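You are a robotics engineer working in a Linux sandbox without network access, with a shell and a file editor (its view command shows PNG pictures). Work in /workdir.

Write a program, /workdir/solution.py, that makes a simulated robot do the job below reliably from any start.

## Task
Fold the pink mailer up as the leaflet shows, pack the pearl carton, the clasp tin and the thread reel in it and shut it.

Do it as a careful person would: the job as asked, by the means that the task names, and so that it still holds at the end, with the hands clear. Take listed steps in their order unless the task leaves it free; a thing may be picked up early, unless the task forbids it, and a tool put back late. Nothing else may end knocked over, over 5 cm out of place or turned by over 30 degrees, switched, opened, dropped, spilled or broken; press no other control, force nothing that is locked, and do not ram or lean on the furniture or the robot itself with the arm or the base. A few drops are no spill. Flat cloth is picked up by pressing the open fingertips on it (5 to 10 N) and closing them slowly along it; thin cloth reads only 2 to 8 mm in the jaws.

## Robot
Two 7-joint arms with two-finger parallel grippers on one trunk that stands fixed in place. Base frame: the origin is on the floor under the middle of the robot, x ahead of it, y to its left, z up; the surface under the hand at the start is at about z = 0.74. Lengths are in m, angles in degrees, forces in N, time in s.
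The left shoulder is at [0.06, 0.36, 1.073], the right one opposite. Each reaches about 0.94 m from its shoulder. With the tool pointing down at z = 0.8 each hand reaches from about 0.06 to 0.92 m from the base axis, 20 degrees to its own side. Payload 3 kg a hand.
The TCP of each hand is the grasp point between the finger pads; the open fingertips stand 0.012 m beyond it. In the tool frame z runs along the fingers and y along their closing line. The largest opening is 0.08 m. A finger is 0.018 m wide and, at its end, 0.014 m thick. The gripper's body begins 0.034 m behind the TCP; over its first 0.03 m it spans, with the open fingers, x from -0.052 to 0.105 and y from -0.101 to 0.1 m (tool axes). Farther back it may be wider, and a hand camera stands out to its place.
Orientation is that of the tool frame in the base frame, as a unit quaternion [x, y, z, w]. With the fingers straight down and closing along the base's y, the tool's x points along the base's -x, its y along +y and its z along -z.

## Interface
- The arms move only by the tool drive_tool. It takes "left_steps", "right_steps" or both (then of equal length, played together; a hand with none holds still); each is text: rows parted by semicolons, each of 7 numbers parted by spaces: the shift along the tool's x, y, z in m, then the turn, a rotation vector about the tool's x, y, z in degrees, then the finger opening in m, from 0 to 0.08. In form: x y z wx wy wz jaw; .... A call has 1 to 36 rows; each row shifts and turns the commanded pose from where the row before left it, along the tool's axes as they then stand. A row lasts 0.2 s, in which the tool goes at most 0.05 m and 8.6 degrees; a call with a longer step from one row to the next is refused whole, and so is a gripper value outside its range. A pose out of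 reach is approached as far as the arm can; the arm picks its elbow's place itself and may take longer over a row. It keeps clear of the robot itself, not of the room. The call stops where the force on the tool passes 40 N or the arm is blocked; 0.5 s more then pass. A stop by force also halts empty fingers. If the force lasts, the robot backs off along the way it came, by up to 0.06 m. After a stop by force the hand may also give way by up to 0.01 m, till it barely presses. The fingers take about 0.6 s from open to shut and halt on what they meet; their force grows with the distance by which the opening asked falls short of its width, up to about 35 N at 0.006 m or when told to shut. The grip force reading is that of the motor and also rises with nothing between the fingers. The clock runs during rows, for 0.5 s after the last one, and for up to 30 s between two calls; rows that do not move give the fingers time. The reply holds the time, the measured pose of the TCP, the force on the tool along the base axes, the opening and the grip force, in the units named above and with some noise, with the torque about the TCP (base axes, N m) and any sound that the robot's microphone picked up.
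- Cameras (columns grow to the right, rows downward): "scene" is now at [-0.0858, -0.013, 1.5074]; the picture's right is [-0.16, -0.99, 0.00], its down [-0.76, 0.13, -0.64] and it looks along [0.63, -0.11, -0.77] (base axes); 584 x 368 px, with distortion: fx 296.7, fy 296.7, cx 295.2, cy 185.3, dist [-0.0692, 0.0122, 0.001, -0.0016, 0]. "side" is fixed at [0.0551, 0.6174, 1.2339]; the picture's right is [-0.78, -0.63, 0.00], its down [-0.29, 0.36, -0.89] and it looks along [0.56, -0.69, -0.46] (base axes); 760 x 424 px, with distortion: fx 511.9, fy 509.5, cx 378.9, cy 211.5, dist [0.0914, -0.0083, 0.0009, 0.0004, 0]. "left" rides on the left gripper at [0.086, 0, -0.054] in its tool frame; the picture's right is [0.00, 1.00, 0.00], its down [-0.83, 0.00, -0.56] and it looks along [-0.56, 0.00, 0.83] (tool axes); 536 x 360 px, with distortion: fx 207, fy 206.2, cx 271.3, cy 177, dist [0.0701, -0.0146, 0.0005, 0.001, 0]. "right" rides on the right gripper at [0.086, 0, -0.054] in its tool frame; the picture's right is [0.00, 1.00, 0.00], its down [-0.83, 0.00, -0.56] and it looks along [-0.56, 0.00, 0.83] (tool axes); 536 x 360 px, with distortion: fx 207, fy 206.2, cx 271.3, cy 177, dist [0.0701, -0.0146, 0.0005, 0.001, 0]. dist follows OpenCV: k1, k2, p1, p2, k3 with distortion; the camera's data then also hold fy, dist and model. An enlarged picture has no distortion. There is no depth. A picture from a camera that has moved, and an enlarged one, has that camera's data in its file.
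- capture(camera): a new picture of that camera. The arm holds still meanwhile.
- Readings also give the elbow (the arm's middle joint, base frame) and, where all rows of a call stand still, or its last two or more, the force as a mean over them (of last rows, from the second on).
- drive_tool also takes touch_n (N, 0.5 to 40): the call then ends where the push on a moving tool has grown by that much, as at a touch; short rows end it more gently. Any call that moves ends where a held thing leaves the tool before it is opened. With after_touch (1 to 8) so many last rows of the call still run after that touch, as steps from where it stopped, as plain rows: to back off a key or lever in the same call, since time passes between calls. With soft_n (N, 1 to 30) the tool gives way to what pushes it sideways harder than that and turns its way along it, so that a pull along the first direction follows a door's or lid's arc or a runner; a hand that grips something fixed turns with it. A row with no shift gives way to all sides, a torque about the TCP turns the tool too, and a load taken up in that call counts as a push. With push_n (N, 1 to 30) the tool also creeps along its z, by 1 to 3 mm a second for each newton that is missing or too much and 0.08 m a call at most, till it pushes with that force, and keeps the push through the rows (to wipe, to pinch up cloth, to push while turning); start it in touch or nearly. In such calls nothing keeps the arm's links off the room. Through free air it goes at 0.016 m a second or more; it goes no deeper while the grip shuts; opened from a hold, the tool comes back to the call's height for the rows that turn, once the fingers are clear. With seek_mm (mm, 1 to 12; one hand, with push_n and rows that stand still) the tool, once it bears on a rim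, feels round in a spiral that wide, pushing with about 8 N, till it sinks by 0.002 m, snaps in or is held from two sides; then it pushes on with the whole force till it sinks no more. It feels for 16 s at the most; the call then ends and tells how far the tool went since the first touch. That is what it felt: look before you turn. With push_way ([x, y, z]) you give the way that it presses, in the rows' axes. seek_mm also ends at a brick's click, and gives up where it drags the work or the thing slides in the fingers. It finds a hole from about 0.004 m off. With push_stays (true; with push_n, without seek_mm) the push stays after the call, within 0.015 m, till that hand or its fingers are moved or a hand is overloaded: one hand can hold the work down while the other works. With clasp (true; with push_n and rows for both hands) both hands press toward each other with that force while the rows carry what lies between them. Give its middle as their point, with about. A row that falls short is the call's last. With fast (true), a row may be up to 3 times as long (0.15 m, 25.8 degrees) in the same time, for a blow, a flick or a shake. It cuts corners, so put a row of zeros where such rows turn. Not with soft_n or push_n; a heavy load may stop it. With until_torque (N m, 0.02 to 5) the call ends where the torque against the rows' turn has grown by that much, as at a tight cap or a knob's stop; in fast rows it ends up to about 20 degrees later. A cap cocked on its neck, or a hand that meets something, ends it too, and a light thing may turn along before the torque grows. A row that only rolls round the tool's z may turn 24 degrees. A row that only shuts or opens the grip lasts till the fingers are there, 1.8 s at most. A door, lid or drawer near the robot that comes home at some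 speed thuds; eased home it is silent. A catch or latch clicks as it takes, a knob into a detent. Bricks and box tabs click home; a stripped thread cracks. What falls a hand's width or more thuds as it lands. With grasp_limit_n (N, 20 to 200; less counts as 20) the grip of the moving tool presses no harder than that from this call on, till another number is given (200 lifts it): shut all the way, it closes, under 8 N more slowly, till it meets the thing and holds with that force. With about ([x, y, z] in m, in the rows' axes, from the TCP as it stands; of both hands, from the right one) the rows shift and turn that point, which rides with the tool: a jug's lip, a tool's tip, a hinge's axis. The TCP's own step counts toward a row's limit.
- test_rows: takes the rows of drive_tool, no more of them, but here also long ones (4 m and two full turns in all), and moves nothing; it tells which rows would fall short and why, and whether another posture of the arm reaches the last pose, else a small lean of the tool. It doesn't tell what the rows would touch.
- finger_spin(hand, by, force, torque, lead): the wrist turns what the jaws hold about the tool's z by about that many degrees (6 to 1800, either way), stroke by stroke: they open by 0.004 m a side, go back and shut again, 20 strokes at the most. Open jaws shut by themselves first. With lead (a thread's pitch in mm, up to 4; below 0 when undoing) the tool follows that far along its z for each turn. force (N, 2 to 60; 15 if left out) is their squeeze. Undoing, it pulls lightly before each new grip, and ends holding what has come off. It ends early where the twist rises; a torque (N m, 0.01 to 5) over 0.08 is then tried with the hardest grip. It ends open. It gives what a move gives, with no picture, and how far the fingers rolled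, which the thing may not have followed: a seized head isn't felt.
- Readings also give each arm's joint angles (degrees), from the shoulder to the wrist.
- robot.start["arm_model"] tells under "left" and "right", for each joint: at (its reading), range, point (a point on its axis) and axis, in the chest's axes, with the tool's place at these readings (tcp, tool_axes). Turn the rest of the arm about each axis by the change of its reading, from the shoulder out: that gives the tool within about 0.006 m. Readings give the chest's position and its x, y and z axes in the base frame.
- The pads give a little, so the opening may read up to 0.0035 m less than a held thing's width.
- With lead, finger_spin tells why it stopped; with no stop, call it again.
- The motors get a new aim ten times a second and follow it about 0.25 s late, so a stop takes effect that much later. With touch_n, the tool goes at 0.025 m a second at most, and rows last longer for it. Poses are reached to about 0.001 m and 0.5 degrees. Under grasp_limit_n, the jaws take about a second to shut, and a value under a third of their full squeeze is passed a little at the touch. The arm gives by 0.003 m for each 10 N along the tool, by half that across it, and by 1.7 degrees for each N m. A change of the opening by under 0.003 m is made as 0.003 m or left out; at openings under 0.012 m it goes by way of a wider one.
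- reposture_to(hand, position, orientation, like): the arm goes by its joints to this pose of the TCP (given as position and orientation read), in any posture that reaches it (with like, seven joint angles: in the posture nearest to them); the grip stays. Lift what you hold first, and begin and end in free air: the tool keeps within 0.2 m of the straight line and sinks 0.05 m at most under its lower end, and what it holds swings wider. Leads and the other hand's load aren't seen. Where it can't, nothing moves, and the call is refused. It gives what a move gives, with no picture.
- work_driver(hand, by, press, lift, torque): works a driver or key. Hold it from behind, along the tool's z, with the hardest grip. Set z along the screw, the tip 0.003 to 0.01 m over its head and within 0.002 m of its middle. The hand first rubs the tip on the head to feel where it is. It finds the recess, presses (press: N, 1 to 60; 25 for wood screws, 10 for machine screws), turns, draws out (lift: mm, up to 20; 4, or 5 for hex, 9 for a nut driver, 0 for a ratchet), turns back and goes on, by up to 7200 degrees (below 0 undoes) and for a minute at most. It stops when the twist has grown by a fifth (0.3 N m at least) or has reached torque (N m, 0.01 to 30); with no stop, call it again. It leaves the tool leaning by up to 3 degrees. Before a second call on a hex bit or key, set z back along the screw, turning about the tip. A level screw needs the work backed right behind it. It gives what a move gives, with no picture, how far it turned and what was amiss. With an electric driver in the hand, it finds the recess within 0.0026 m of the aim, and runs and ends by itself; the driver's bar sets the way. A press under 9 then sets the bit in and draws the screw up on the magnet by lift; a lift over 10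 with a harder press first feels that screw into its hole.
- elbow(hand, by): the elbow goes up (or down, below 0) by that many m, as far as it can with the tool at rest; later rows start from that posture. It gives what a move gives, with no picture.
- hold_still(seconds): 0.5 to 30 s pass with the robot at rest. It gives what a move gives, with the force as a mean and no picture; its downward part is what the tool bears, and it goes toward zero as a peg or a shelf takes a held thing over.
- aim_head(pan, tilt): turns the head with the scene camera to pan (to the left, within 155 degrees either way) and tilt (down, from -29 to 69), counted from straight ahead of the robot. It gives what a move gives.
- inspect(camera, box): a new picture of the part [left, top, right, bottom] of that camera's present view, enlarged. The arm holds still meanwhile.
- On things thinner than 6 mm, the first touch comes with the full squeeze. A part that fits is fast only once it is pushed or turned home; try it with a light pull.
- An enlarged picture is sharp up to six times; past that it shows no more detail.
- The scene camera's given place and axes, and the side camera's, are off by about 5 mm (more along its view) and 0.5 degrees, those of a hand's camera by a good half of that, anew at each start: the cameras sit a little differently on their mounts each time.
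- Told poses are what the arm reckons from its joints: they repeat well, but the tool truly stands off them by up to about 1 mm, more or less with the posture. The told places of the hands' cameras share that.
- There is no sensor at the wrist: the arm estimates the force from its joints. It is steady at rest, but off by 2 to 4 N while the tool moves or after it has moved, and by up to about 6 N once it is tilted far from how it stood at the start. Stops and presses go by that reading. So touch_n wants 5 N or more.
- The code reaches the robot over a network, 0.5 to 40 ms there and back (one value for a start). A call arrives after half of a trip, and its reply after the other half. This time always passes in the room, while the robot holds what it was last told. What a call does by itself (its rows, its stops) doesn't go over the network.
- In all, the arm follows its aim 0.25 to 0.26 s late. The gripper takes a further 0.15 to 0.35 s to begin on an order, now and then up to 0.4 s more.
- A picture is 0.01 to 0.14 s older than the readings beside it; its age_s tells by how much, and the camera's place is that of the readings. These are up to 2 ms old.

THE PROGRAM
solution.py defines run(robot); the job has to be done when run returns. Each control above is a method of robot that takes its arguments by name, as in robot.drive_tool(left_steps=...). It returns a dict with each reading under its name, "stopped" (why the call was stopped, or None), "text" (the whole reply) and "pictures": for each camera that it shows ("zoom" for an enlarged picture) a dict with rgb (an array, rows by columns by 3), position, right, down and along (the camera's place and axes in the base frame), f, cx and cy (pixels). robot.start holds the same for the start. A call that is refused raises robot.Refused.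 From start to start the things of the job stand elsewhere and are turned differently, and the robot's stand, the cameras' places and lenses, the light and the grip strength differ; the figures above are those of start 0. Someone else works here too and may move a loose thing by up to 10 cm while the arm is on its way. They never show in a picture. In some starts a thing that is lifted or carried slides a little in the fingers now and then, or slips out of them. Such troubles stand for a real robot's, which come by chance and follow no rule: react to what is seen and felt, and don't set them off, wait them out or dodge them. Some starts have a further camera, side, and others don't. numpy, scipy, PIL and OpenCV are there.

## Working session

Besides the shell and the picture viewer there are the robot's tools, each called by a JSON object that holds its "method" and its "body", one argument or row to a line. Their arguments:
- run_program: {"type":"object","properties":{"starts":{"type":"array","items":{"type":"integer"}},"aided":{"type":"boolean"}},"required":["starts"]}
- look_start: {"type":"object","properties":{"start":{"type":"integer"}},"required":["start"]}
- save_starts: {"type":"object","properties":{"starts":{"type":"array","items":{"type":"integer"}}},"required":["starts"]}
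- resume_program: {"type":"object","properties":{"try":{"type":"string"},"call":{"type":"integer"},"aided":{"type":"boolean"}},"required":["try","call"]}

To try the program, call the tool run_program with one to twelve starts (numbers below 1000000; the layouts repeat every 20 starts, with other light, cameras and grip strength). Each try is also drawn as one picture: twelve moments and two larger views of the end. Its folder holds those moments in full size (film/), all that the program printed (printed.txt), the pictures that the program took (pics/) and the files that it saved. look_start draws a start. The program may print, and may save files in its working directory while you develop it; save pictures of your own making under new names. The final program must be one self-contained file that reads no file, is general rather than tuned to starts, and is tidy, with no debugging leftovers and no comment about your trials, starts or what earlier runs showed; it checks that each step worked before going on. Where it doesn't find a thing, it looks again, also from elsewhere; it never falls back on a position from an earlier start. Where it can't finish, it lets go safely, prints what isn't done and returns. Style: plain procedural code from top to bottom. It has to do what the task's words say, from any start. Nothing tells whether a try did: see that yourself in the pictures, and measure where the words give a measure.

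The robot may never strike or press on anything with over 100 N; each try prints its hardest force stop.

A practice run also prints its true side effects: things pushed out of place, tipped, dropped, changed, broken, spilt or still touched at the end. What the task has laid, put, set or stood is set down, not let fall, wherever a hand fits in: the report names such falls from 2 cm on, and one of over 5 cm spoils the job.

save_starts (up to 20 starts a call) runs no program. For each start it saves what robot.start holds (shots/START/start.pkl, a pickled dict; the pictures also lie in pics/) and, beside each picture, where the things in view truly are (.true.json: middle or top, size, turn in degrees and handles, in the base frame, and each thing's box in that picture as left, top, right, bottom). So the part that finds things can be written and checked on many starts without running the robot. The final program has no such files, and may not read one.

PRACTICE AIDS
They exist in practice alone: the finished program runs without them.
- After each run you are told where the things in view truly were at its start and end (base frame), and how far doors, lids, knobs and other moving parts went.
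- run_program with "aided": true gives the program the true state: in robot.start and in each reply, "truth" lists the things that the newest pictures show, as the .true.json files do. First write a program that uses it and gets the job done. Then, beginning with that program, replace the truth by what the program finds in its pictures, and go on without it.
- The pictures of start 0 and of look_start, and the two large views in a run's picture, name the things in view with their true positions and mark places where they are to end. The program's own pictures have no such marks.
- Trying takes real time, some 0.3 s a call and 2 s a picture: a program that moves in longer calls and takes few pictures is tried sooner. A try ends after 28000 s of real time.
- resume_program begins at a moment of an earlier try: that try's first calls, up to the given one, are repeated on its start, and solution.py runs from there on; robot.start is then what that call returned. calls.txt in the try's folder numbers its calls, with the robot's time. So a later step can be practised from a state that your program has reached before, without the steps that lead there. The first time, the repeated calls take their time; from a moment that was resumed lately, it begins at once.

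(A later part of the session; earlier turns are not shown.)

```bash
cd /workdir && cat src/motion.py src/card.py
```

```text
"""Fold the pink mailer up, pack the pearl carton, the clasp tin and the thread reel in it, and shut it.

Lengths are in m and angles in degrees. S holds all that is known: the newest readings (now), each hand's
pose (aim), the mailer's place and heading (box), the angles of its creases (angles) and the goods' places.
"""
import re
from types import SimpleNamespace

import cv2
import numpy as np
from scipy.optimize import least_squares, minimize
from scipy.spatial.transform import Rotation as Rot

TABLE = 0.74
CARD = 0.003
TIP = 0.012
HALF = 0.0087
HANDS = ('left', 'right')
SHOULDER = {'left': np.array([0.06, 0.36]), 'right': np.array([0.06, -0.36])}
SIDE = {'left': -1, 'right': 1}
MIDDLE_HEADING = {'left': -240, 'right': -90}
PARKED = {'left': (0.5, 0.62, 0.98), 'right': (0.5, -0.2, 0.98)}
ELBOW_LIMIT = -0.385
S = SimpleNamespace()


class Trouble(Exception):
    """A step has not gone as it should."""


# Poses and moves

def sd(a):
    return np.sin(np.radians(a))


def cd(a):
    return np.cos(np.radians(a))


def wrap(a):
    return (a + 180) % 360 - 180


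def spin(yaw):
    return Rot.from_euler('z', yaw, degrees=True)


def to_base(p):
    """Mailer frame (origin under the base's middle, x to the right wall, y to the lid) to base frame."""
    return np.array([S.box[0], S.box[1], TABLE]) + spin(S.box[2]).apply(p)


def to_box(p):
    return spin(-S.box[2]).apply(np.asarray(p) - [S.box[0], S.box[1], TABLE])


def turn_of(angles):
    """Tool turn from the heading of its camera side, its lean to that side and its lean to its +y side."""
    az, tx, ty = angles
    return Rot.from_euler('ZYX', [az, tx, 180 + ty], degrees=True)


def angles_of(turn, near):
    az, tx, ty = turn.as_euler('ZYX', degrees=True)
    return np.array([near + wrap(az - near), tx, wrap(ty - 180)])


def pose(point, az, tx=0, ty=0, jaw=0.0, on=(0, 0)):
    """Pose that brings the fingertips' point `on` (tool x, y) to a point of the base frame."""
    return SimpleNamespace(p=np.array(point, float), a=np.array([az, tx, ty], float), jaw=jaw,
                           on=np.array([on[0], on[1], on[2] if len(on) > 2 else TIP]))


def at(point, az, tx=0, ty=0, jaw=0.0, on=(0, 0)):
    """The same, with point and heading in the mailer's frame."""
    return pose(to_base(point), az + S.box[2], tx, ty, jaw, on)


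def tcp_of(q):
    turn = turn_of(q.a)
    return q.p - turn.apply(q.on), turn


def measured(hand):
    return np.array(S.now[hand + '_position']), Rot.from_quat(S.now[hand + '_orientation'])


def felt(hand):
    """Where the point of the last pose truly stands, in the base frame."""
    p, turn = measured(hand)
    return p + turn.apply(S.aim[hand].on)


def gap(hand):
    return S.now[hand + '_finger_gap']


def resync(hand):
    p, turn = measured(hand)
    old = S.aim[hand]
    S.aim[hand] = pose(p + turn.apply(old.on), *angles_of(turn, old.a[0]), old.jaw, old.on)


def shifted(hand, by=(0, 0, 0), jaw=None):
    """The hand's present pose, shifted in the mailer's frame."""
    q = S.aim[hand]
    return pose(q.p + spin(S.box[2]).apply(by), *q.a, q.jaw if jaw is None else jaw, q.on)


def at_height(hand, z):
    return shifted(hand, (0, 0, TABLE + z - S.aim[hand].p[2]))


def turned(q, about, by):
    """A pose turned about a point of the mailer's frame, by a rotation vector (degrees) in that frame."""
    turn, centre = Rot.from_rotvec(spin(S.box[2]).apply(by), degrees=True), to_base(about)
    return pose(centre + turn.apply(q.p - centre), *angles_of(turn * turn_of(q.a), q.a[0]), q.jaw, q.on)


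def seen_from(q, on):
    return pose(q.p + turn_of(q.a).apply(on - q.on), *q.a, q.jaw, on)


def unwound(hand, q):
    """The same pose, with its heading counted so that this arm's wrist can turn to it."""
    middle = MIDDLE_HEADING[hand]
    return pose(q.p, middle + wrap(q.a[0] - middle), *q.a[1:], q.jaw, q.on)


def between(a, b, f):
    return pose(a.p + (b.p - a.p) * f, *(a.a + (b.a - a.a) * f), a.jaw + (b.jaw - a.jaw) * f, b.on)


def rows_of(a, poses):
    rows = []
    p, turn = tcp_of(a)
    for q in poses:
        p2, turn2 = tcp_of(q)
        step = [*turn.inv().apply(p2 - p), *(turn.inv() * turn2).as_rotvec(degrees=True), np.clip(q.jaw, 0, 0.08)]
        rows.append(' '.join('%.6f' % v for v in step))
        p, turn = p2, turn2
    return ';'.join(rows)


def go(ways, v=0.03, w=7, rest=0, slack=0.011, **options):
    """Drive one or both hands through their lists of poses; v (m) and w (degrees) are the most per row."""
    ways = {h: way if isinstance(way, list) else [way] for h, way in ways.items()}
    last = {h: S.aim[h] for h in ways}
    plan = {h: [] for h in ways}
    for i in range(max(map(len, ways.values()))):
        goal = {h: unwound(h, way[min(i, len(way) - 1)]) for h, way in ways.items()}
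        last = {h: seen_from(last[h], goal[h].on) for h in ways}
        n = max(max(np.linalg.norm(goal[h].p - last[h].p) / v, np.abs(goal[h].a - last[h].a).sum() / w) for h in ways)
        n = int(n + 0.999) or 1
        for h in ways:
            plan[h] += [between(last[h], goal[h], k / n) for k in range(1, n + 1)]
        last = goal
    for h in ways:
        plan[h] += [last[h]] * rest
    while plan[h]:
        play(plan, slack, options)


def play(plan, slack, options):
    """Send the first rows of a plan and strike them from it. Card that yields in the jaws stops a call, but does no harm."""
    S.now = S.robot.drive_tool(**{h + '_steps': rows_of(S.aim[h], way[:36]) for h, way in plan.items()}, **options)
    S.clicks += S.now['text'].count('click')
    stopped, rows = S.now['stopped'], max(map(len, plan.values()))
    if stopped and 'left the tool' in stopped and not S.carrying:
        done = min(int(re.search(r'row (\d+)', stopped + ' row 1')[1]), rows - 1)
        for h in HANDS:
            plan[h] = plan.get(h, [S.aim[h]] * rows)[done:]
            resync(h)
        return
    short = [line for line in S.now['text'].split('\n') if 'out of reach' in line]
    for h, way in plan.items():
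        S.aim[h], plan[h] = way[:36][-1], way[36:]
        if np.linalg.norm(felt(h) - S.aim[h].p) > slack:
            short.append('the %s hand fell short' % h)
    if stopped or short:
        for h in HANDS if stopped else plan:
            resync(h)
        raise Trouble(stopped or short[0])


def bear(hand, force):
    """Lower the hand till it presses with about this force."""
    for _ in range(3):
        missing = force - S.now[hand + '_contact_force'][2]
        if missing > 1.5:
            go({hand: shifted(hand, (0, 0, -min(missing / 3000, 0.006)))}, v=0.002, rest=3, slack=0.02)


def trim(*hands):
    """In free air, draw the reckoned pose toward the measured one, so that small errors don't add up."""
    for hand in hands:
        S.aim[hand].p += 0.5 * (felt(hand) - S.aim[hand].p)


def travel(ways, **options):
    go(ways, **options)
    trim(*ways)


def arm_at(hand, joints):
    """Where the joints' axes and the tool stand at these joint angles."""
    model = S.model[hand]
    turn, shift, points = np.eye(3), np.array(S.now['chest position']), []
    for point, axis, angle in zip(model['point'], model['axis'], np.radians(np.subtract(joints, model['at']))):
        points.append(turn @ point + shift)
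        turn = turn @ Rot.from_rotvec(np.multiply(axis, angle)).as_matrix()
        shift = points[-1] - turn @ point
    return np.array(points), turn @ model['tcp'] + shift, Rot.from_matrix(turn @ np.transpose(model['tool_axes']))


def posture(hand, q, wide):
    """Joint angles for a pose, with the elbow swung outward by about `wide` degrees, but off the wall at the right."""
    p, turn = tcp_of(q)
    low, high = np.transpose(S.model[hand]['range'])

    def misfit(joints):
        points, tcp, axes = arm_at(hand, joints)
        span, elbow = points[4] - points[0], points[3] - points[0]
        out = np.cross(span, [0, 0, 1]) / np.linalg.norm(span[:2])
        swivel = np.degrees(np.arctan2(SIDE[hand] * elbow @ out, elbow @ np.cross(out, span) / np.linalg.norm(span)))
        ease = (swivel - wide) / 15, joints[4] / 45, joints[2] / 200, 200 * max(ELBOW_LIMIT - points[3, 1], 0)
        return [*(tcp - p) * 500, *(axes * turn.inv()).as_rotvec() * 100, *ease]

    bearing = np.degrees(np.arctan2(*(p[:2] - SHOULDER[hand])[::-1]))
    guess = [SIDE[hand] * bearing - wide, 25, wide, 130, 0, 40, SIDE[hand] * (bearing - q.a[0] - 180)]
    return least_squares(misfit, np.clip(guess, low + 10, high - 10), bounds=(low + 8, high - 8)).x


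def swing(hand, q, wide=20):
    """Go through free air by the joints, and arrive with the elbow clear of the other arm and the wrist unwound."""
    q = unwound(hand, q)
    p, turn = tcp_of(q)
    for more in (0, -20, 20, None):
        if more is None:
            raise Trouble('the %s arm finds no way' % hand)
        try:
            like = posture(hand, q, wide + more).tolist()
            S.now = S.robot.reposture_to(hand=hand, position=p.tolist(), orientation=turn.as_quat().tolist(), like=like)
            break
        except S.robot.Refused:
            log('REFUSED', hand, np.round(like))
            continue
    S.aim[hand] = pose(q.p, *q.a, S.aim[hand].jaw, q.on)
    if S.now['stopped'] or np.linalg.norm(felt(hand) - q.p) > 0.006:
        resync(hand)
        raise Trouble(S.now['stopped'] or 'the %s arm did not get there' % hand)


def reach(hand, q, wide=20):
    """Swing to a pose near the mailer, coming from the hand's own side."""
    swing(hand, pose(q.p + (0, -0.14 * SIDE[hand], 0.02), *q.a, q.jaw, q.on), wide)
    swing(hand, q, wide)


def is_at(hand, point):
    return np.linalg.norm(S.aim[hand].p - point) < 0.02


def park(*hands):
    for hand in hands or HANDS:
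        if not is_at(hand, PARKED[hand]):
            swing(hand, pose(PARKED[hand], MIDDLE_HEADING[hand]))


def check_pinch(hand, thickness=CARD):
    if not thickness - 0.002 < gap(hand) < thickness + 0.005:
        raise Trouble('the %s hand has missed the card' % hand)


def withdraw():
    """Let go of the card, and draw the hands back along their fingers, up and aside."""
    for hand in HANDS:
        resync(hand)
        q = S.aim[hand]
        q.jaw = max(gap(hand), 0.03) * (gap(hand) > 0.001)
        back = q.p + turn_of(q.a).apply((0, 0, -0.07))
        way = [q.p] * 5 + [back, back + (0, 0, 0.03), back + (0, -0.08 * SIDE[hand], 0.04)]
        try:
            if not is_at(hand, PARKED[hand]):
                go({hand: [pose(p, *q.a, q.jaw, q.on) for p in way]}, v=0.012, slack=0.05)
        except Trouble as why:
            print('On the way out: %s' % why)


def begin(robot):
    S.robot, S.now, S.model = robot, robot.start, robot.start['arm_model']
    S.angles, S.front_bend, S.latched, S.clicks = dict.fromkeys(PANELS, 0), 0, set(), 0
    S.places, S.carrying, S.calibrated = {}, False, False
    S.mounts = {'scene': np.zeros(6), 'right': np.zeros(6)}
    S.aim = {h: pose((0, 0, 0), -180, jaw=gap(h)) for h in HANDS}
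    for h in HANDS:
        resync(h)


# The mailer as a model: panels that turn about their creases

def mirrored(half):
    return half + [(-x, y) for x, y in reversed(half)]


def blank_panels():
    """The blank: for each panel its parent, a point and the axis of its crease, and its outline when flat."""
    front = [(0.0848, -0.054), (0.0848, -0.117), (0.011, -0.117), (0.006, -0.107)]
    ear = [(0.0848, 0.058), (0.1345, 0.058), (0.1345, 0.099), (0.11, 0.115), (0.0848, 0.115)]
    panels = {'base': (None, None, None, mirrored([(0.088, -0.054), (0.088, 0.054)])),
              'front': ('base', (0, -0.054), (-1, 0), mirrored(front)),
              'back': ('base', (0, 0.054), (1, 0), mirrored([(0.0848, 0.054), (0.0848, 0.117)])),
              'lid': ('back', (0, 0.117), (1, 0), mirrored([(0.077, 0.117), (0.077, 0.2216)])),
              'tuck': ('lid', (0, 0.2216), (1, 0), mirrored([(0.072, 0.2216), (0.072, 0.26), (0.066, 0.273), (0.054, 0.278)]))}
    for side, s in SIDE.items():
        def add(name, parent, outline):
            panels[side + ' ' + name] = (parent, (s * outline[0][0], 0), (0, -s), [(s * x, y) for x, y in outline])
        add('outer', 'base', [(0.088, -0.054), (0.1512, -0.054), (0.1512, 0.054), (0.088, 0.054)])
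        add('top', side + ' outer', [(0.1512, -0.051), (0.1582, -0.051), (0.1582, 0.051), (0.1512, 0.051)])
        add('inner', side + ' top', [(0.1582, -0.05), (0.2175, -0.05), (0.2175, 0.05), (0.1582, 0.05)])
        add('wing', 'lid', [(0.077, 0.12), (0.1305, 0.163), (0.1305, 0.195), (0.077, 0.218)])
        for wall, k in (('front', -1), ('back', 1)):
            add(wall + ' ear', wall, [(x, k * y) for x, y in ear])
    return panels


PANELS = blank_panels()


def folded(name, points, angles):
    """Where points of a panel (flat x, y and maybe the way out of its outer face) stand when the creases are at these angles."""
    points = np.atleast_2d(np.array(points, float))
    points = np.c_[points[:, :2], -points[:, 2] if points.shape[1] > 2 else np.zeros(len(points))]
    while name != 'base':
        parent, crease, axis, _ = PANELS[name]
        turn = Rot.from_rotvec(np.multiply([*axis, 0], angles.get(name, 0)), degrees=True)
        points, name = turn.apply(points - [*crease, 0]) + [*crease, 0], parent
    return points + [0, 0, CARD / 2]
```

```bash
cd /workdir && cat src/sight.py src/main.py
```

```text
# Seeing the mailer, the table and the goods

PINK = 0.15
MAILER_SEEN = 0.58
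GOOD_SEEN = 0.52
MOUNT_ERROR = {'scene': [0.005, 0.005, 0.008] + [0.009] * 3, 'right': [0.003, 0.003, 0.005] + [0.005] * 3}


def view_of(camera, picture):
    """A picture with its camera's data; its colours are balanced so that the white table is grey."""
    view = SimpleNamespace(camera=camera, rgb=cv2.GaussianBlur(picture['rgb'].astype(np.float32), (0, 0), 0.7),
                           position=np.array(picture['position']), axes=np.array([picture[k] for k in ('right', 'down', 'along')]),
                           f=np.array([picture['f'], picture.get('fy', picture['f'])]), c=np.array([picture['cx'], picture['cy']]),
                           dist=picture.get('dist', [0] * 5))
    table = from_above(view, (0.4, -0.35), (0.7, 0.52), TABLE, 0.005)[0].reshape(-1, 3)
    table = table[table.min(1) > 0]
    white = np.median(table[table[:, 1] >= np.percentile(table[:, 1], 75)], axis=0) if len(table) else np.ones(3)
    view.rgb *= white[1] / white
    return view


def project(view, points, mounts=None):
    """Pixels of points of the base frame, allowing for how the camera truly sits on its mount."""
    mount = (mounts or S.mounts)[view.camera]
    local = ((points - view.position) @ view.axes.T - mount[:3]) @ Rot.from_rotvec(mount[3:]).as_matrix()
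    x, y = np.moveaxis(np.clip(local[..., :2] / np.maximum(local[..., 2:], 0.01), -1.7, 1.7), -1, 0)
    k1, k2, p1, p2, k3 = view.dist
    r2 = x * x + y * y
    gain = 1 + r2 * (k1 + r2 * (k2 + r2 * k3))
    bent = np.stack([x * gain + 2 * p1 * x * y + p2 * (r2 + 2 * x * x), y * gain + p1 * (r2 + 2 * y * y) + 2 * p2 * x * y], -1)
    return bent * view.f + view.c


def look(camera, around=None, radius=0.0):
    """A new picture; of the scene camera, the part round a point is enlarged."""
    if around is None:
        return view_of(camera, S.robot.capture(camera=camera)['pictures'][camera])
    height, width = S.scene.rgb.shape[:2]
    middle = project(S.scene, np.array(around))
    half = S.scene.f[0] * radius / np.linalg.norm(around - S.scene.position) * np.array([1, 0.8])
    box = np.clip([*middle - half, *middle + half], 0, [width, height] * 2)
    return view_of(camera, S.robot.inspect(camera=camera, box=[int(v) for v in box])['pictures']['zoom'])


def hand_view():
    S.now = S.robot.hold_still(seconds=0.5)
    return look('right')


def turn_head(pan=3, tilt=52):
    S.now = S.robot.aim_head(pan=pan, tilt=tilt)
    S.scene = look('scene')


def sample(image, pixels):
    return cv2.remap(image, *np.moveaxis(pixels.astype(np.float32), -1, 0), cv2.INTER_LINEAR)


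def from_above(view, low, high, z, step):
    """The picture laid on a level plane: its colours, and the place of each of them."""
    grid = np.stack(np.meshgrid(np.arange(low[0], high[0], step), np.arange(low[1], high[1], step), z, indexing='ij'), -1)[:, :, 0]
    return sample(view.rgb, project(view, grid)), grid


def pinkness(rgb):
    r, g, b = np.moveaxis(np.log(rgb + 12), -1, 0)
    return np.minimum(r + b - 2 * g, 2 * (r - g))


def placed(box, points):
    return spin(box[2]).apply(points) + [box[0], box[1], TABLE]


def seen_faces(view, box, angles):
    """For each panel, the outline of the face that is turned to the camera, in the terms of `folded`."""
    faces = {}
    for name, (*_, outline) in PANELS.items():
        point, beyond = placed(box, folded(name, [(*outline[0], 0), (*outline[0], 1)], angles))
        faces[name] = np.c_[outline, np.full(len(outline), np.sign((beyond - point) @ (view.position - point)) * CARD / 2)]
    return faces


def pixels_of(view, flat, box, angles, mounts=None):
    return project(view, placed(box, np.vstack([folded(name, points, angles) for name, points in flat.items()])), mounts)


def shadow(view, box, angles):
    """The pixels that the mailer would cover."""
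    mask = np.zeros(view.rgb.shape[:2], np.uint8)
    for name, face in seen_faces(view, box, angles).items():
        cv2.fillPoly(mask, [np.round(pixels_of(view, {name: face}, box, angles)).astype(np.int32)], 1)
    return mask


def rim_of(view, box, angles, reach):
    """Points on the mailer's outline in this view, and where the pink truly ends across the outline at each of them."""
    flat, ahead = {}, {}
    for name, face in seen_faces(view, box, angles).items():
        sides = [(a, b - a, np.linalg.norm(b - a)) for a, b in zip(face, np.roll(face, -1, 0))]
        points = np.array([(a + d * s / n, d / n) for a, d, n in sides for s in np.arange(0.004, n - 0.003, 0.005)])
        flat[name], ahead[name] = points[:, 0], points[:, 0] + 0.001 * points[:, 1]
    pixels = pixels_of(view, flat, box, angles)
    across = (pixels_of(view, ahead, box, angles) - pixels) @ [[0, 1], [-1, 0]]
    across /= np.linalg.norm(across, axis=1, keepdims=True) + 1e-9
    scale = view.f[0] / ((placed(box, [0, 0, 0.03]) - view.position) @ view.axes[2])
    profile = lambda image, steps: sample(image, pixels[:, None] + across[:, None] * steps[:, None] * scale)
    mask = shadow(view, box, angles).astype(np.float32)
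    clearance = np.arange(0.003, 0.0081, 0.001)
    across *= np.where(profile(mask, clearance).sum(1) > profile(mask, -clearance).sum(1), -1, 1)[:, None]
    steps = np.arange(-reach - 0.004, reach + 0.0041, 0.0005)
    colours = profile(view.rgb, steps)
    tint = cv2.blur(colours @ np.float32([1, -2, 1]), (3, 1))
    drop = np.maximum(tint[:, 5:-9] - tint[:, 9:-5], 0)
    pink = pinkness(colours) > PINK
    best = (drop * (pink[:, :-14] & ~pink[:, 14:])).argmax(1)
    weight = drop ** 2 * (np.abs(np.arange(drop.shape[1]) - best[:, None]) <= 4)
    offset = weight @ steps[7:-7] / (weight.sum(1) + 1e-9)
    outer = (profile(mask, clearance).max(1) < 0.5) & (colours.min((1, 2)) > 0)
    found = outer & (best > 0)
    return SimpleNamespace(view=view, flat=flat, outer=outer, found=found, across=across / scale,
                           edge=pixels + across * offset[:, None] * scale)


def misfit_of(rim, box, angles, mounts=None):
    return ((pixels_of(rim.view, rim.flat, box, angles, mounts) - rim.edge) * rim.across).sum(1)[rim.found]


def fit(views, box, angles, loose=(), cameras=(), reaches=(0.02, 0.012, 0.006, 0.003)):
    """Bring the mailer's outline on to the pink: its place, the loose creases and the mounts of these cameras are fitted."""
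    def unpack(x):
        mounts = {name: x[len(x) - 6 * k - 6:][:6] * MOUNT_ERROR[name] for k, name in enumerate(cameras)}
        creases = {name: angles[name] + 10 * v for name, v in zip(loose, x[3:])}
        return box + x[:3] * (0.01, 0.01, 3), {**angles, **creases}, {**S.mounts, **mounts}

    def misfit(x, rims, give):
        errors = np.concatenate([misfit_of(rim, *unpack(x)) for rim in rims]) / give
        return np.r_[errors / np.sqrt(1 + errors ** 2), x * np.r_[[0.01] * 3, [0.2] * len(loose), [1] * 6 * len(cameras)]]
    x = np.zeros(3 + len(loose) + 6 * len(cameras))
    for reach in reaches:
        rims = [rim_of(view, *unpack(x)[:2], reach) for view in views]
        x = least_squares(misfit, x, args=(rims, reach / 3), max_nfev=12).x
        S.mounts = unpack(x)[2]
    box, angles, _ = unpack(x)
    share = min((np.abs(misfit_of(rim, box, angles)) < 0.002).sum() / max(rim.outer.sum(), 1) for rim in rims)
    return box, angles, share


def overlay(view, box, angles, loose=()):
    """Shift and bend the mailer till it covers most of the pink and least else. This is rough, but finds it from afar."""
    gain = 2.0 * (pinkness(view.rgb) > PINK) - 1

    def unpack(x):
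        return box + x[:3] * (0.02, 0.02, 8), {**angles, **{n: angles[n] + 12 * v for n, v in zip(loose, x[3:])}}

    def cost(x):
        return x[3:] @ x[3:] * 20 - gain[shadow(view, *unpack(x)) > 0].sum()
    x = np.zeros(3 + len(loose))
    for size in (1, -0.5):
        simplex = x + size * np.eye(len(x) + 1, len(x), -1)
        x = minimize(cost, x, method='Nelder-Mead', options=dict(initial_simplex=simplex, xatol=0.05, fatol=np.inf, maxfev=250)).x
    return *unpack(x), cost(x)


def locate(view, box, guesses, loose):
    """The mailer's place and angles, from the guess that fits best; and the share of its outline that the picture bears out."""
    rough = [overlay(view, overlay(view, box, angles)[0], angles, loose) for angles in guesses]
    box, angles, _ = min(rough, key=lambda found: found[2])
    return fit([view], box, angles, loose, () if S.calibrated else [view.camera], (0.008, 0.005, 0.003))


def match(mask, grid, outlines, yaws, margin):
    """The place and heading at which these outlines cover most of a mask, with least of it just outside them; and how well."""
    step = grid[0, 1, 1] - grid[0, 0, 1]
    half, wide = int((max(np.abs(o).max() for o in outlines) * 1.2 + margin) / step), 2 * round(margin / step) + 1
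    best = (None, -np.inf)
    for yaw in yaws:
        stencil = np.zeros((2 * half + 1,) * 2, np.float32)
        for outline in outlines:
            corners = spin(yaw).apply(np.c_[outline, np.zeros(len(outline))])[:, 1::-1]
            cv2.fillPoly(stencil, [np.round(16 * (corners / step + half)).astype(np.int32)], 1, shift=4)
        kernel = (2 * stencil - cv2.dilate(stencil, cv2.getStructuringElement(cv2.MORPH_ELLIPSE, (wide, wide)))) / stencil.sum()
        score = cv2.filter2D(mask.astype(np.float32), -1, kernel, borderType=cv2.BORDER_CONSTANT)
        if score.max() > best[1]:
            best = np.array([*grid.reshape(-1, 3)[score.argmax(), :2], yaw]), score.max()
    return best


def search_blank(view):
    """Where on the table the flat blank lies, roughly."""
    rgb, grid = from_above(view, (0, -0.55), (1.1, 0.8), TABLE + CARD, 0.006)
    return match(pinkness(rgb) > PINK, grid, [panel[3] for panel in PANELS.values()], range(-180, 180, 4), 0.018)[0]


def find_edge(view):
    """How far ahead the table's front edge runs: where, coming from the table, its white ends."""
    rgb, grid = from_above(view, (0.15, -0.3), (0.52, 0.45), TABLE, 0.002)
    light = np.log(rgb.min(2) + 12)
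    rise = np.clip(light[3:] - light[:-3], 0, 0.25).mean(1)
    row = np.flatnonzero(rise > 0.5 * rise.max())[-1]
    row += rise[row - 3:row + 1].argmax() - 3
    return grid[row, 0, 0] + 0.003


def colour_of(name, rgb, grey=0.08):
    """Where a picture has the colour of this good, be it ever so pale with glare: purple, teal or (the tin) none to speak of."""
    r, g, b = np.moveaxis(np.log(rgb + 12), -1, 0)
    return {'pearl carton': (r - g > 0.05) & (b - g > 0.55 * (r - g)), 'thread reel': (g - r > 0.08) & (b - g < 0.6 * (g - r)),
            'clasp tin': (np.abs(r - g) < grey) & (rgb.min(2) > 0)}[name]


def edge_field(rgb):
    """For each pixel, the doubled direction of the edge there as a complex number; its length goes to 1 with the contrast."""
    light = np.log(rgb + 12)
    slope = cv2.Sobel(light, -1, 0, 1, scale=0.125) + 1j * cv2.Sobel(light, -1, 1, 0, scale=0.125)
    return (slope ** 2).sum(2) / ((np.abs(slope) ** 2).sum(2) + 0.05 ** 2)


def outlines_of(name, yaw):
    """Points along the edges on a good's top as complex numbers, and the doubled direction across the edge at each."""
    if name == 'pearl carton':
        long, short = np.arange(-0.0375, 0.0376, 0.0005), np.arange(-0.025, 0.0251, 0.0005)
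        points = np.r_[long - 0.025j, 0.0375 + 1j * short, 0.025j - long, -0.0375 - 1j * short]
        across = np.tile(np.r_[-np.ones(len(long)), np.ones(len(short))], 2)
        return points * np.exp(1j * np.radians(yaw)), across * np.exp(2j * np.radians(yaw))
    ring = np.exp(1j * np.radians(np.arange(360)))
    radii = (0.0245, 0.02) if name == 'clasp tin' else (0.024,)
    return np.concatenate([r * ring for r in radii]), np.tile(ring ** 2, len(radii))


def find_good(view, name, around, radius, step=0.002):
    """The middle of a good's top and its heading, told by its edges and its colour; None if it is not to be seen."""
    low, high = np.subtract(around[:2], radius), np.add(around[:2], radius)
    rgb, grid = from_above(view, low, high, TABLE + BOARD + GOODS[name].height, step / 2)
    rgb, grid = cv2.GaussianBlur(rgb, (0, 0), 0.6)[::2, ::2], grid[::2, ::2].reshape(-1, 3)
    edges, colour = edge_field(rgb), colour_of(name, rgb).astype(np.float32)
    half, found, best = int(0.05 / step), None, GOOD_SEEN
    for yaw in range(0, 180, 4) if name == 'pearl carton' else [0]:
        points, across = outlines_of(name, yaw)
        cells = np.round(np.c_[points.imag, points.real] / step).astype(np.int32) + half
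        line, face = np.zeros((2 * half + 1,) * 2, complex), np.zeros((2 * half + 1,) * 2, np.float32)
        np.add.at(line, (cells[:, 1], cells[:, 0]), across / len(across))
        cv2.fillConvexPoly(face, cv2.convexHull(cells), 1)
        sharp = sum(cv2.filter2D(part(edges).copy(), -1, part(line).copy()) for part in (np.real, np.imag))
        score = sharp * np.clip(2 * cv2.filter2D(colour, -1, face / face.sum()) - 0.4, 0, 1)
        if score.max() > best:
            found, best = np.array([*grid[score.argmax(), :2], yaw]), score.max()
    note(best)
    return found


def board_under(places):
    """Points all over the board, on which the goods stand in a row."""
    points = np.array([place[:2] for place in places])
    along = np.linalg.svd(points - points.mean(0))[2][0]
    board = [*points.mean(0), np.degrees(np.arctan2(*along[::-1]))]
    return placed(board, [(x, y, 0) for x in np.linspace(-0.135, 0.135, 15) for y in np.linspace(-0.065, 0.065, 8)])[:, :2]


def mailer_view(radius=0.3):
    return look('scene', to_base((0, 0.04, 0.04)), radius)


def mailer_views():
    """One picture after another to find the mailer in: from the head, with the head turned, and from the hand."""
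    yield mailer_view()
    turn_head(14, 48)
    wider = mailer_view(0.42)
    turn_head()
    yield wider
    swing('right', pose((0.45, 0.1, TABLE + 0.34), -135))
    above = hand_view()
    park()
    yield above


def find_mailer(expected=None, loose=()):
    """With the hands aside, see where the mailer is, whether it has changed as expected, and how these creases stand."""
    park()
    guesses = [{**S.angles, **expected}, S.angles] if expected else [S.angles]
    was_flat = max(S.angles.values()) < 10
    for view in mailer_views():
        box, angles, share = locate(view, search_blank(view) if was_flat else S.box, guesses, loose)
        compare('', box, share, angles, loose)
        if share > MAILER_SEEN:
            S.box, S.angles = box, angles
            return angles
    raise Trouble('the mailer is not to be made out')


# The job, step by step

def survey():
    turn_head()
    S.box, S.edge = search_blank(S.scene), find_edge(S.scene)
    S.places = {name: search_good(name) for name in GOODS}
    S.board = board_under(S.places.values())


def has_things():
    find_mailer()
    return len(S.places) == len(GOODS)


def lift_front():
    lay_out()
    save('placed')
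    raise_front_wall()


def front_is_lifted():
    return find_mailer({'front': 57})['front'] > 35


def front_stands():
    return find_mailer({'front': 76}, ['front'])['front'] > 45 and S.front_bend > 120


def stand_back_wall():
    grip = take_front('right', 76, 0.036, 25)
    slide_by_front(grip, (np.clip(0.4, S.edge + 0.03, S.edge + 0.075), max(0.21, clear_of_board(0, S.edge + 0.16, 0.3)), -90))
    if S.angles['back'] < 12:
        start_back_crease(grip)
    else:
        leave_front(grip)
    hold_down()
    raise_lid()


def back_stands():
    return find_mailer({'front': 74, 'back': 76}, ['back', 'lid'])['back'] > 68


def fold_first_ear():
    grip = take_front('right', 74, 0.044, 25)
    x = max(0.49, S.edge + 0.13)
    slide_by_front(grip, (x, max(0.2, clear_of_board(x - 0.07, x + 0.07, 0.27)), -90))
    fold_ear('left', 'back', S.angles['back'])
    leave_front(grip)
    go({'right': shifted('right', (0.15, 0, 0.05))})


def ear_is_in():
    return find_mailer({'back': 67, 'left back ear': 75}, ['back', 'lid', 'left back ear'])['left back ear'] > 60


def close_side(hand):
    """Fold in the ears at this hand's side, roll the side wall over them and click its tabs home."""
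    is_first = not S.latched
    if is_first:
        brace(other(hand))
        park(hand)
        _, angles, _ = fit([mailer_view()], S.box, {**S.angles, 'front': 90, 'back': 85}, ['back', 'lid'])
        log('glance', angles['back'])
        if angles['back'] < 77:
            raise Trouble('the back wall is not drawn upright')
    else:
        hold_front(other(hand), 87)
    fold_ear(hand, 'front', 93 if is_first else 88)
    fold_ear(hand, 'back', 91 if is_first else 86)
    raise_side_wall(hand)
    roll_over(hand)
    latch_side_wall(hand, is_first)


def side_is_closed(side):
    parts = [side + ' ' + part for part in ('outer', 'top', 'inner', 'front ear', 'back ear')]
    if side in S.latched:
        return find_mailer({'front': 89, 'back': 89, **dict.fromkeys(parts, 90)}, [parts[0], 'lid'])[parts[0]] > 70
    if find_mailer(dict(zip(parts, (50, 40, 60, 80, 80))), ['front', 'back', *parts[:3]])[parts[0]] > 25:
        raise Trouble('the %s side wall has not clicked home' % side)
    return False


def crease_right_flaps():
    hold_front('left', 88.5)
    if S.angles['tuck'] < 25:
        start_tuck('right')
    crease_wing('right', 163)
    let_go('left')


def right_flaps_are_in():
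    angles = find_mailer({'right outer': 90, 'left outer': 90, 'tuck': 41, 'right wing': 97}, ['lid', 'tuck', 'right wing'])
    return angles['tuck'] > 25 and angles['right wing'] > 80


def crease_left_wing():
    hold_side('right')
    crease_wing('left', 163)
    let_go('right')


def left_wing_is_in():
    return find_mailer({'right wing': 97, 'left wing': 97}, ['lid', 'left wing'])['left wing'] > 85


def shut():
    if S.angles['lid'] < 20:
        tuck_in('left', 0, 41)
    elif S.angles['lid'] < 68:
        tuck_in('left', 45, 70)
    else:
        swing('left', at((0, 0, 0.17), 180))
    press_lid('left')


def is_shut():
    """Seen from low down at its side, a lid that is not home stands over the walls."""
    find_mailer({'lid': 90, 'tuck': 88})
    beside = at((0.3, 0, 0.08), 0, 25, jaw=0.08)
    swing('right', moved(beside, 'right', 0, 0, 0.08), 0)
    go({'right': beside}, rest=3)
    view = hand_view()
    go({'right': shifted('right', (0, 0, 0.1))})
    guesses = [{**S.angles, 'lid': lid, 'tuck': tuck} for lid, tuck in ((90, 88), (55, 70), (0, 41))]
    _, S.angles, _ = locate(view, S.box, guesses, ['lid'])
    log('side', S.angles['lid'])
    park()
    return S.angles['lid'] > 85


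STEPS = [('find the things', survey, has_things, ()),
         ('lift the front wall', lift_front, front_is_lifted, ()),
         ('stand the front wall up', set_front_crease, front_stands, ()),
         ('stand the back wall up', stand_back_wall, back_stands, ()),
         ('fold the first ear in', fold_first_ear, ear_is_in, ()),
         *[('close the %s side' % side, close_side, side_is_closed, (side,)) for side in ('right', 'left')],
         *[('pack the ' + name, pack, is_packed, (name,)) for name in GOODS],
         ('fold the flap and the right wing', crease_right_flaps, right_flaps_are_in, ()),
         ('fold the left wing', crease_left_wing, left_wing_is_in, ()),
         ('shut the lid', shut, is_shut, ())]


def insist(words, step, has_worked, args):
    """Do a step, and again if need be, till a look shows that it has worked."""
    for tries in range(4):
        S.tries = tries
        try:
            step(*args)
        except (Trouble, S.robot.Refused) as why:
            print('Trying to %s: %s' % (words, why))
            trouble(why)
            withdraw()
        if has_worked(*args):
            return
    raise Trouble('four tries to %s have failed' % words)


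def run(robot):
    begin(robot)
    for k, step in enumerate(STEPS):
        try:
            insist(*step)
        except (Trouble, robot.Refused) as why:
            trouble(why)
            withdraw()
            print('Stopped: %s. Not done: %s.' % (why, '; '.join(words for words, *_ in STEPS[k:])))
            return
    print('The mailer is folded up, packed and shut.')
```

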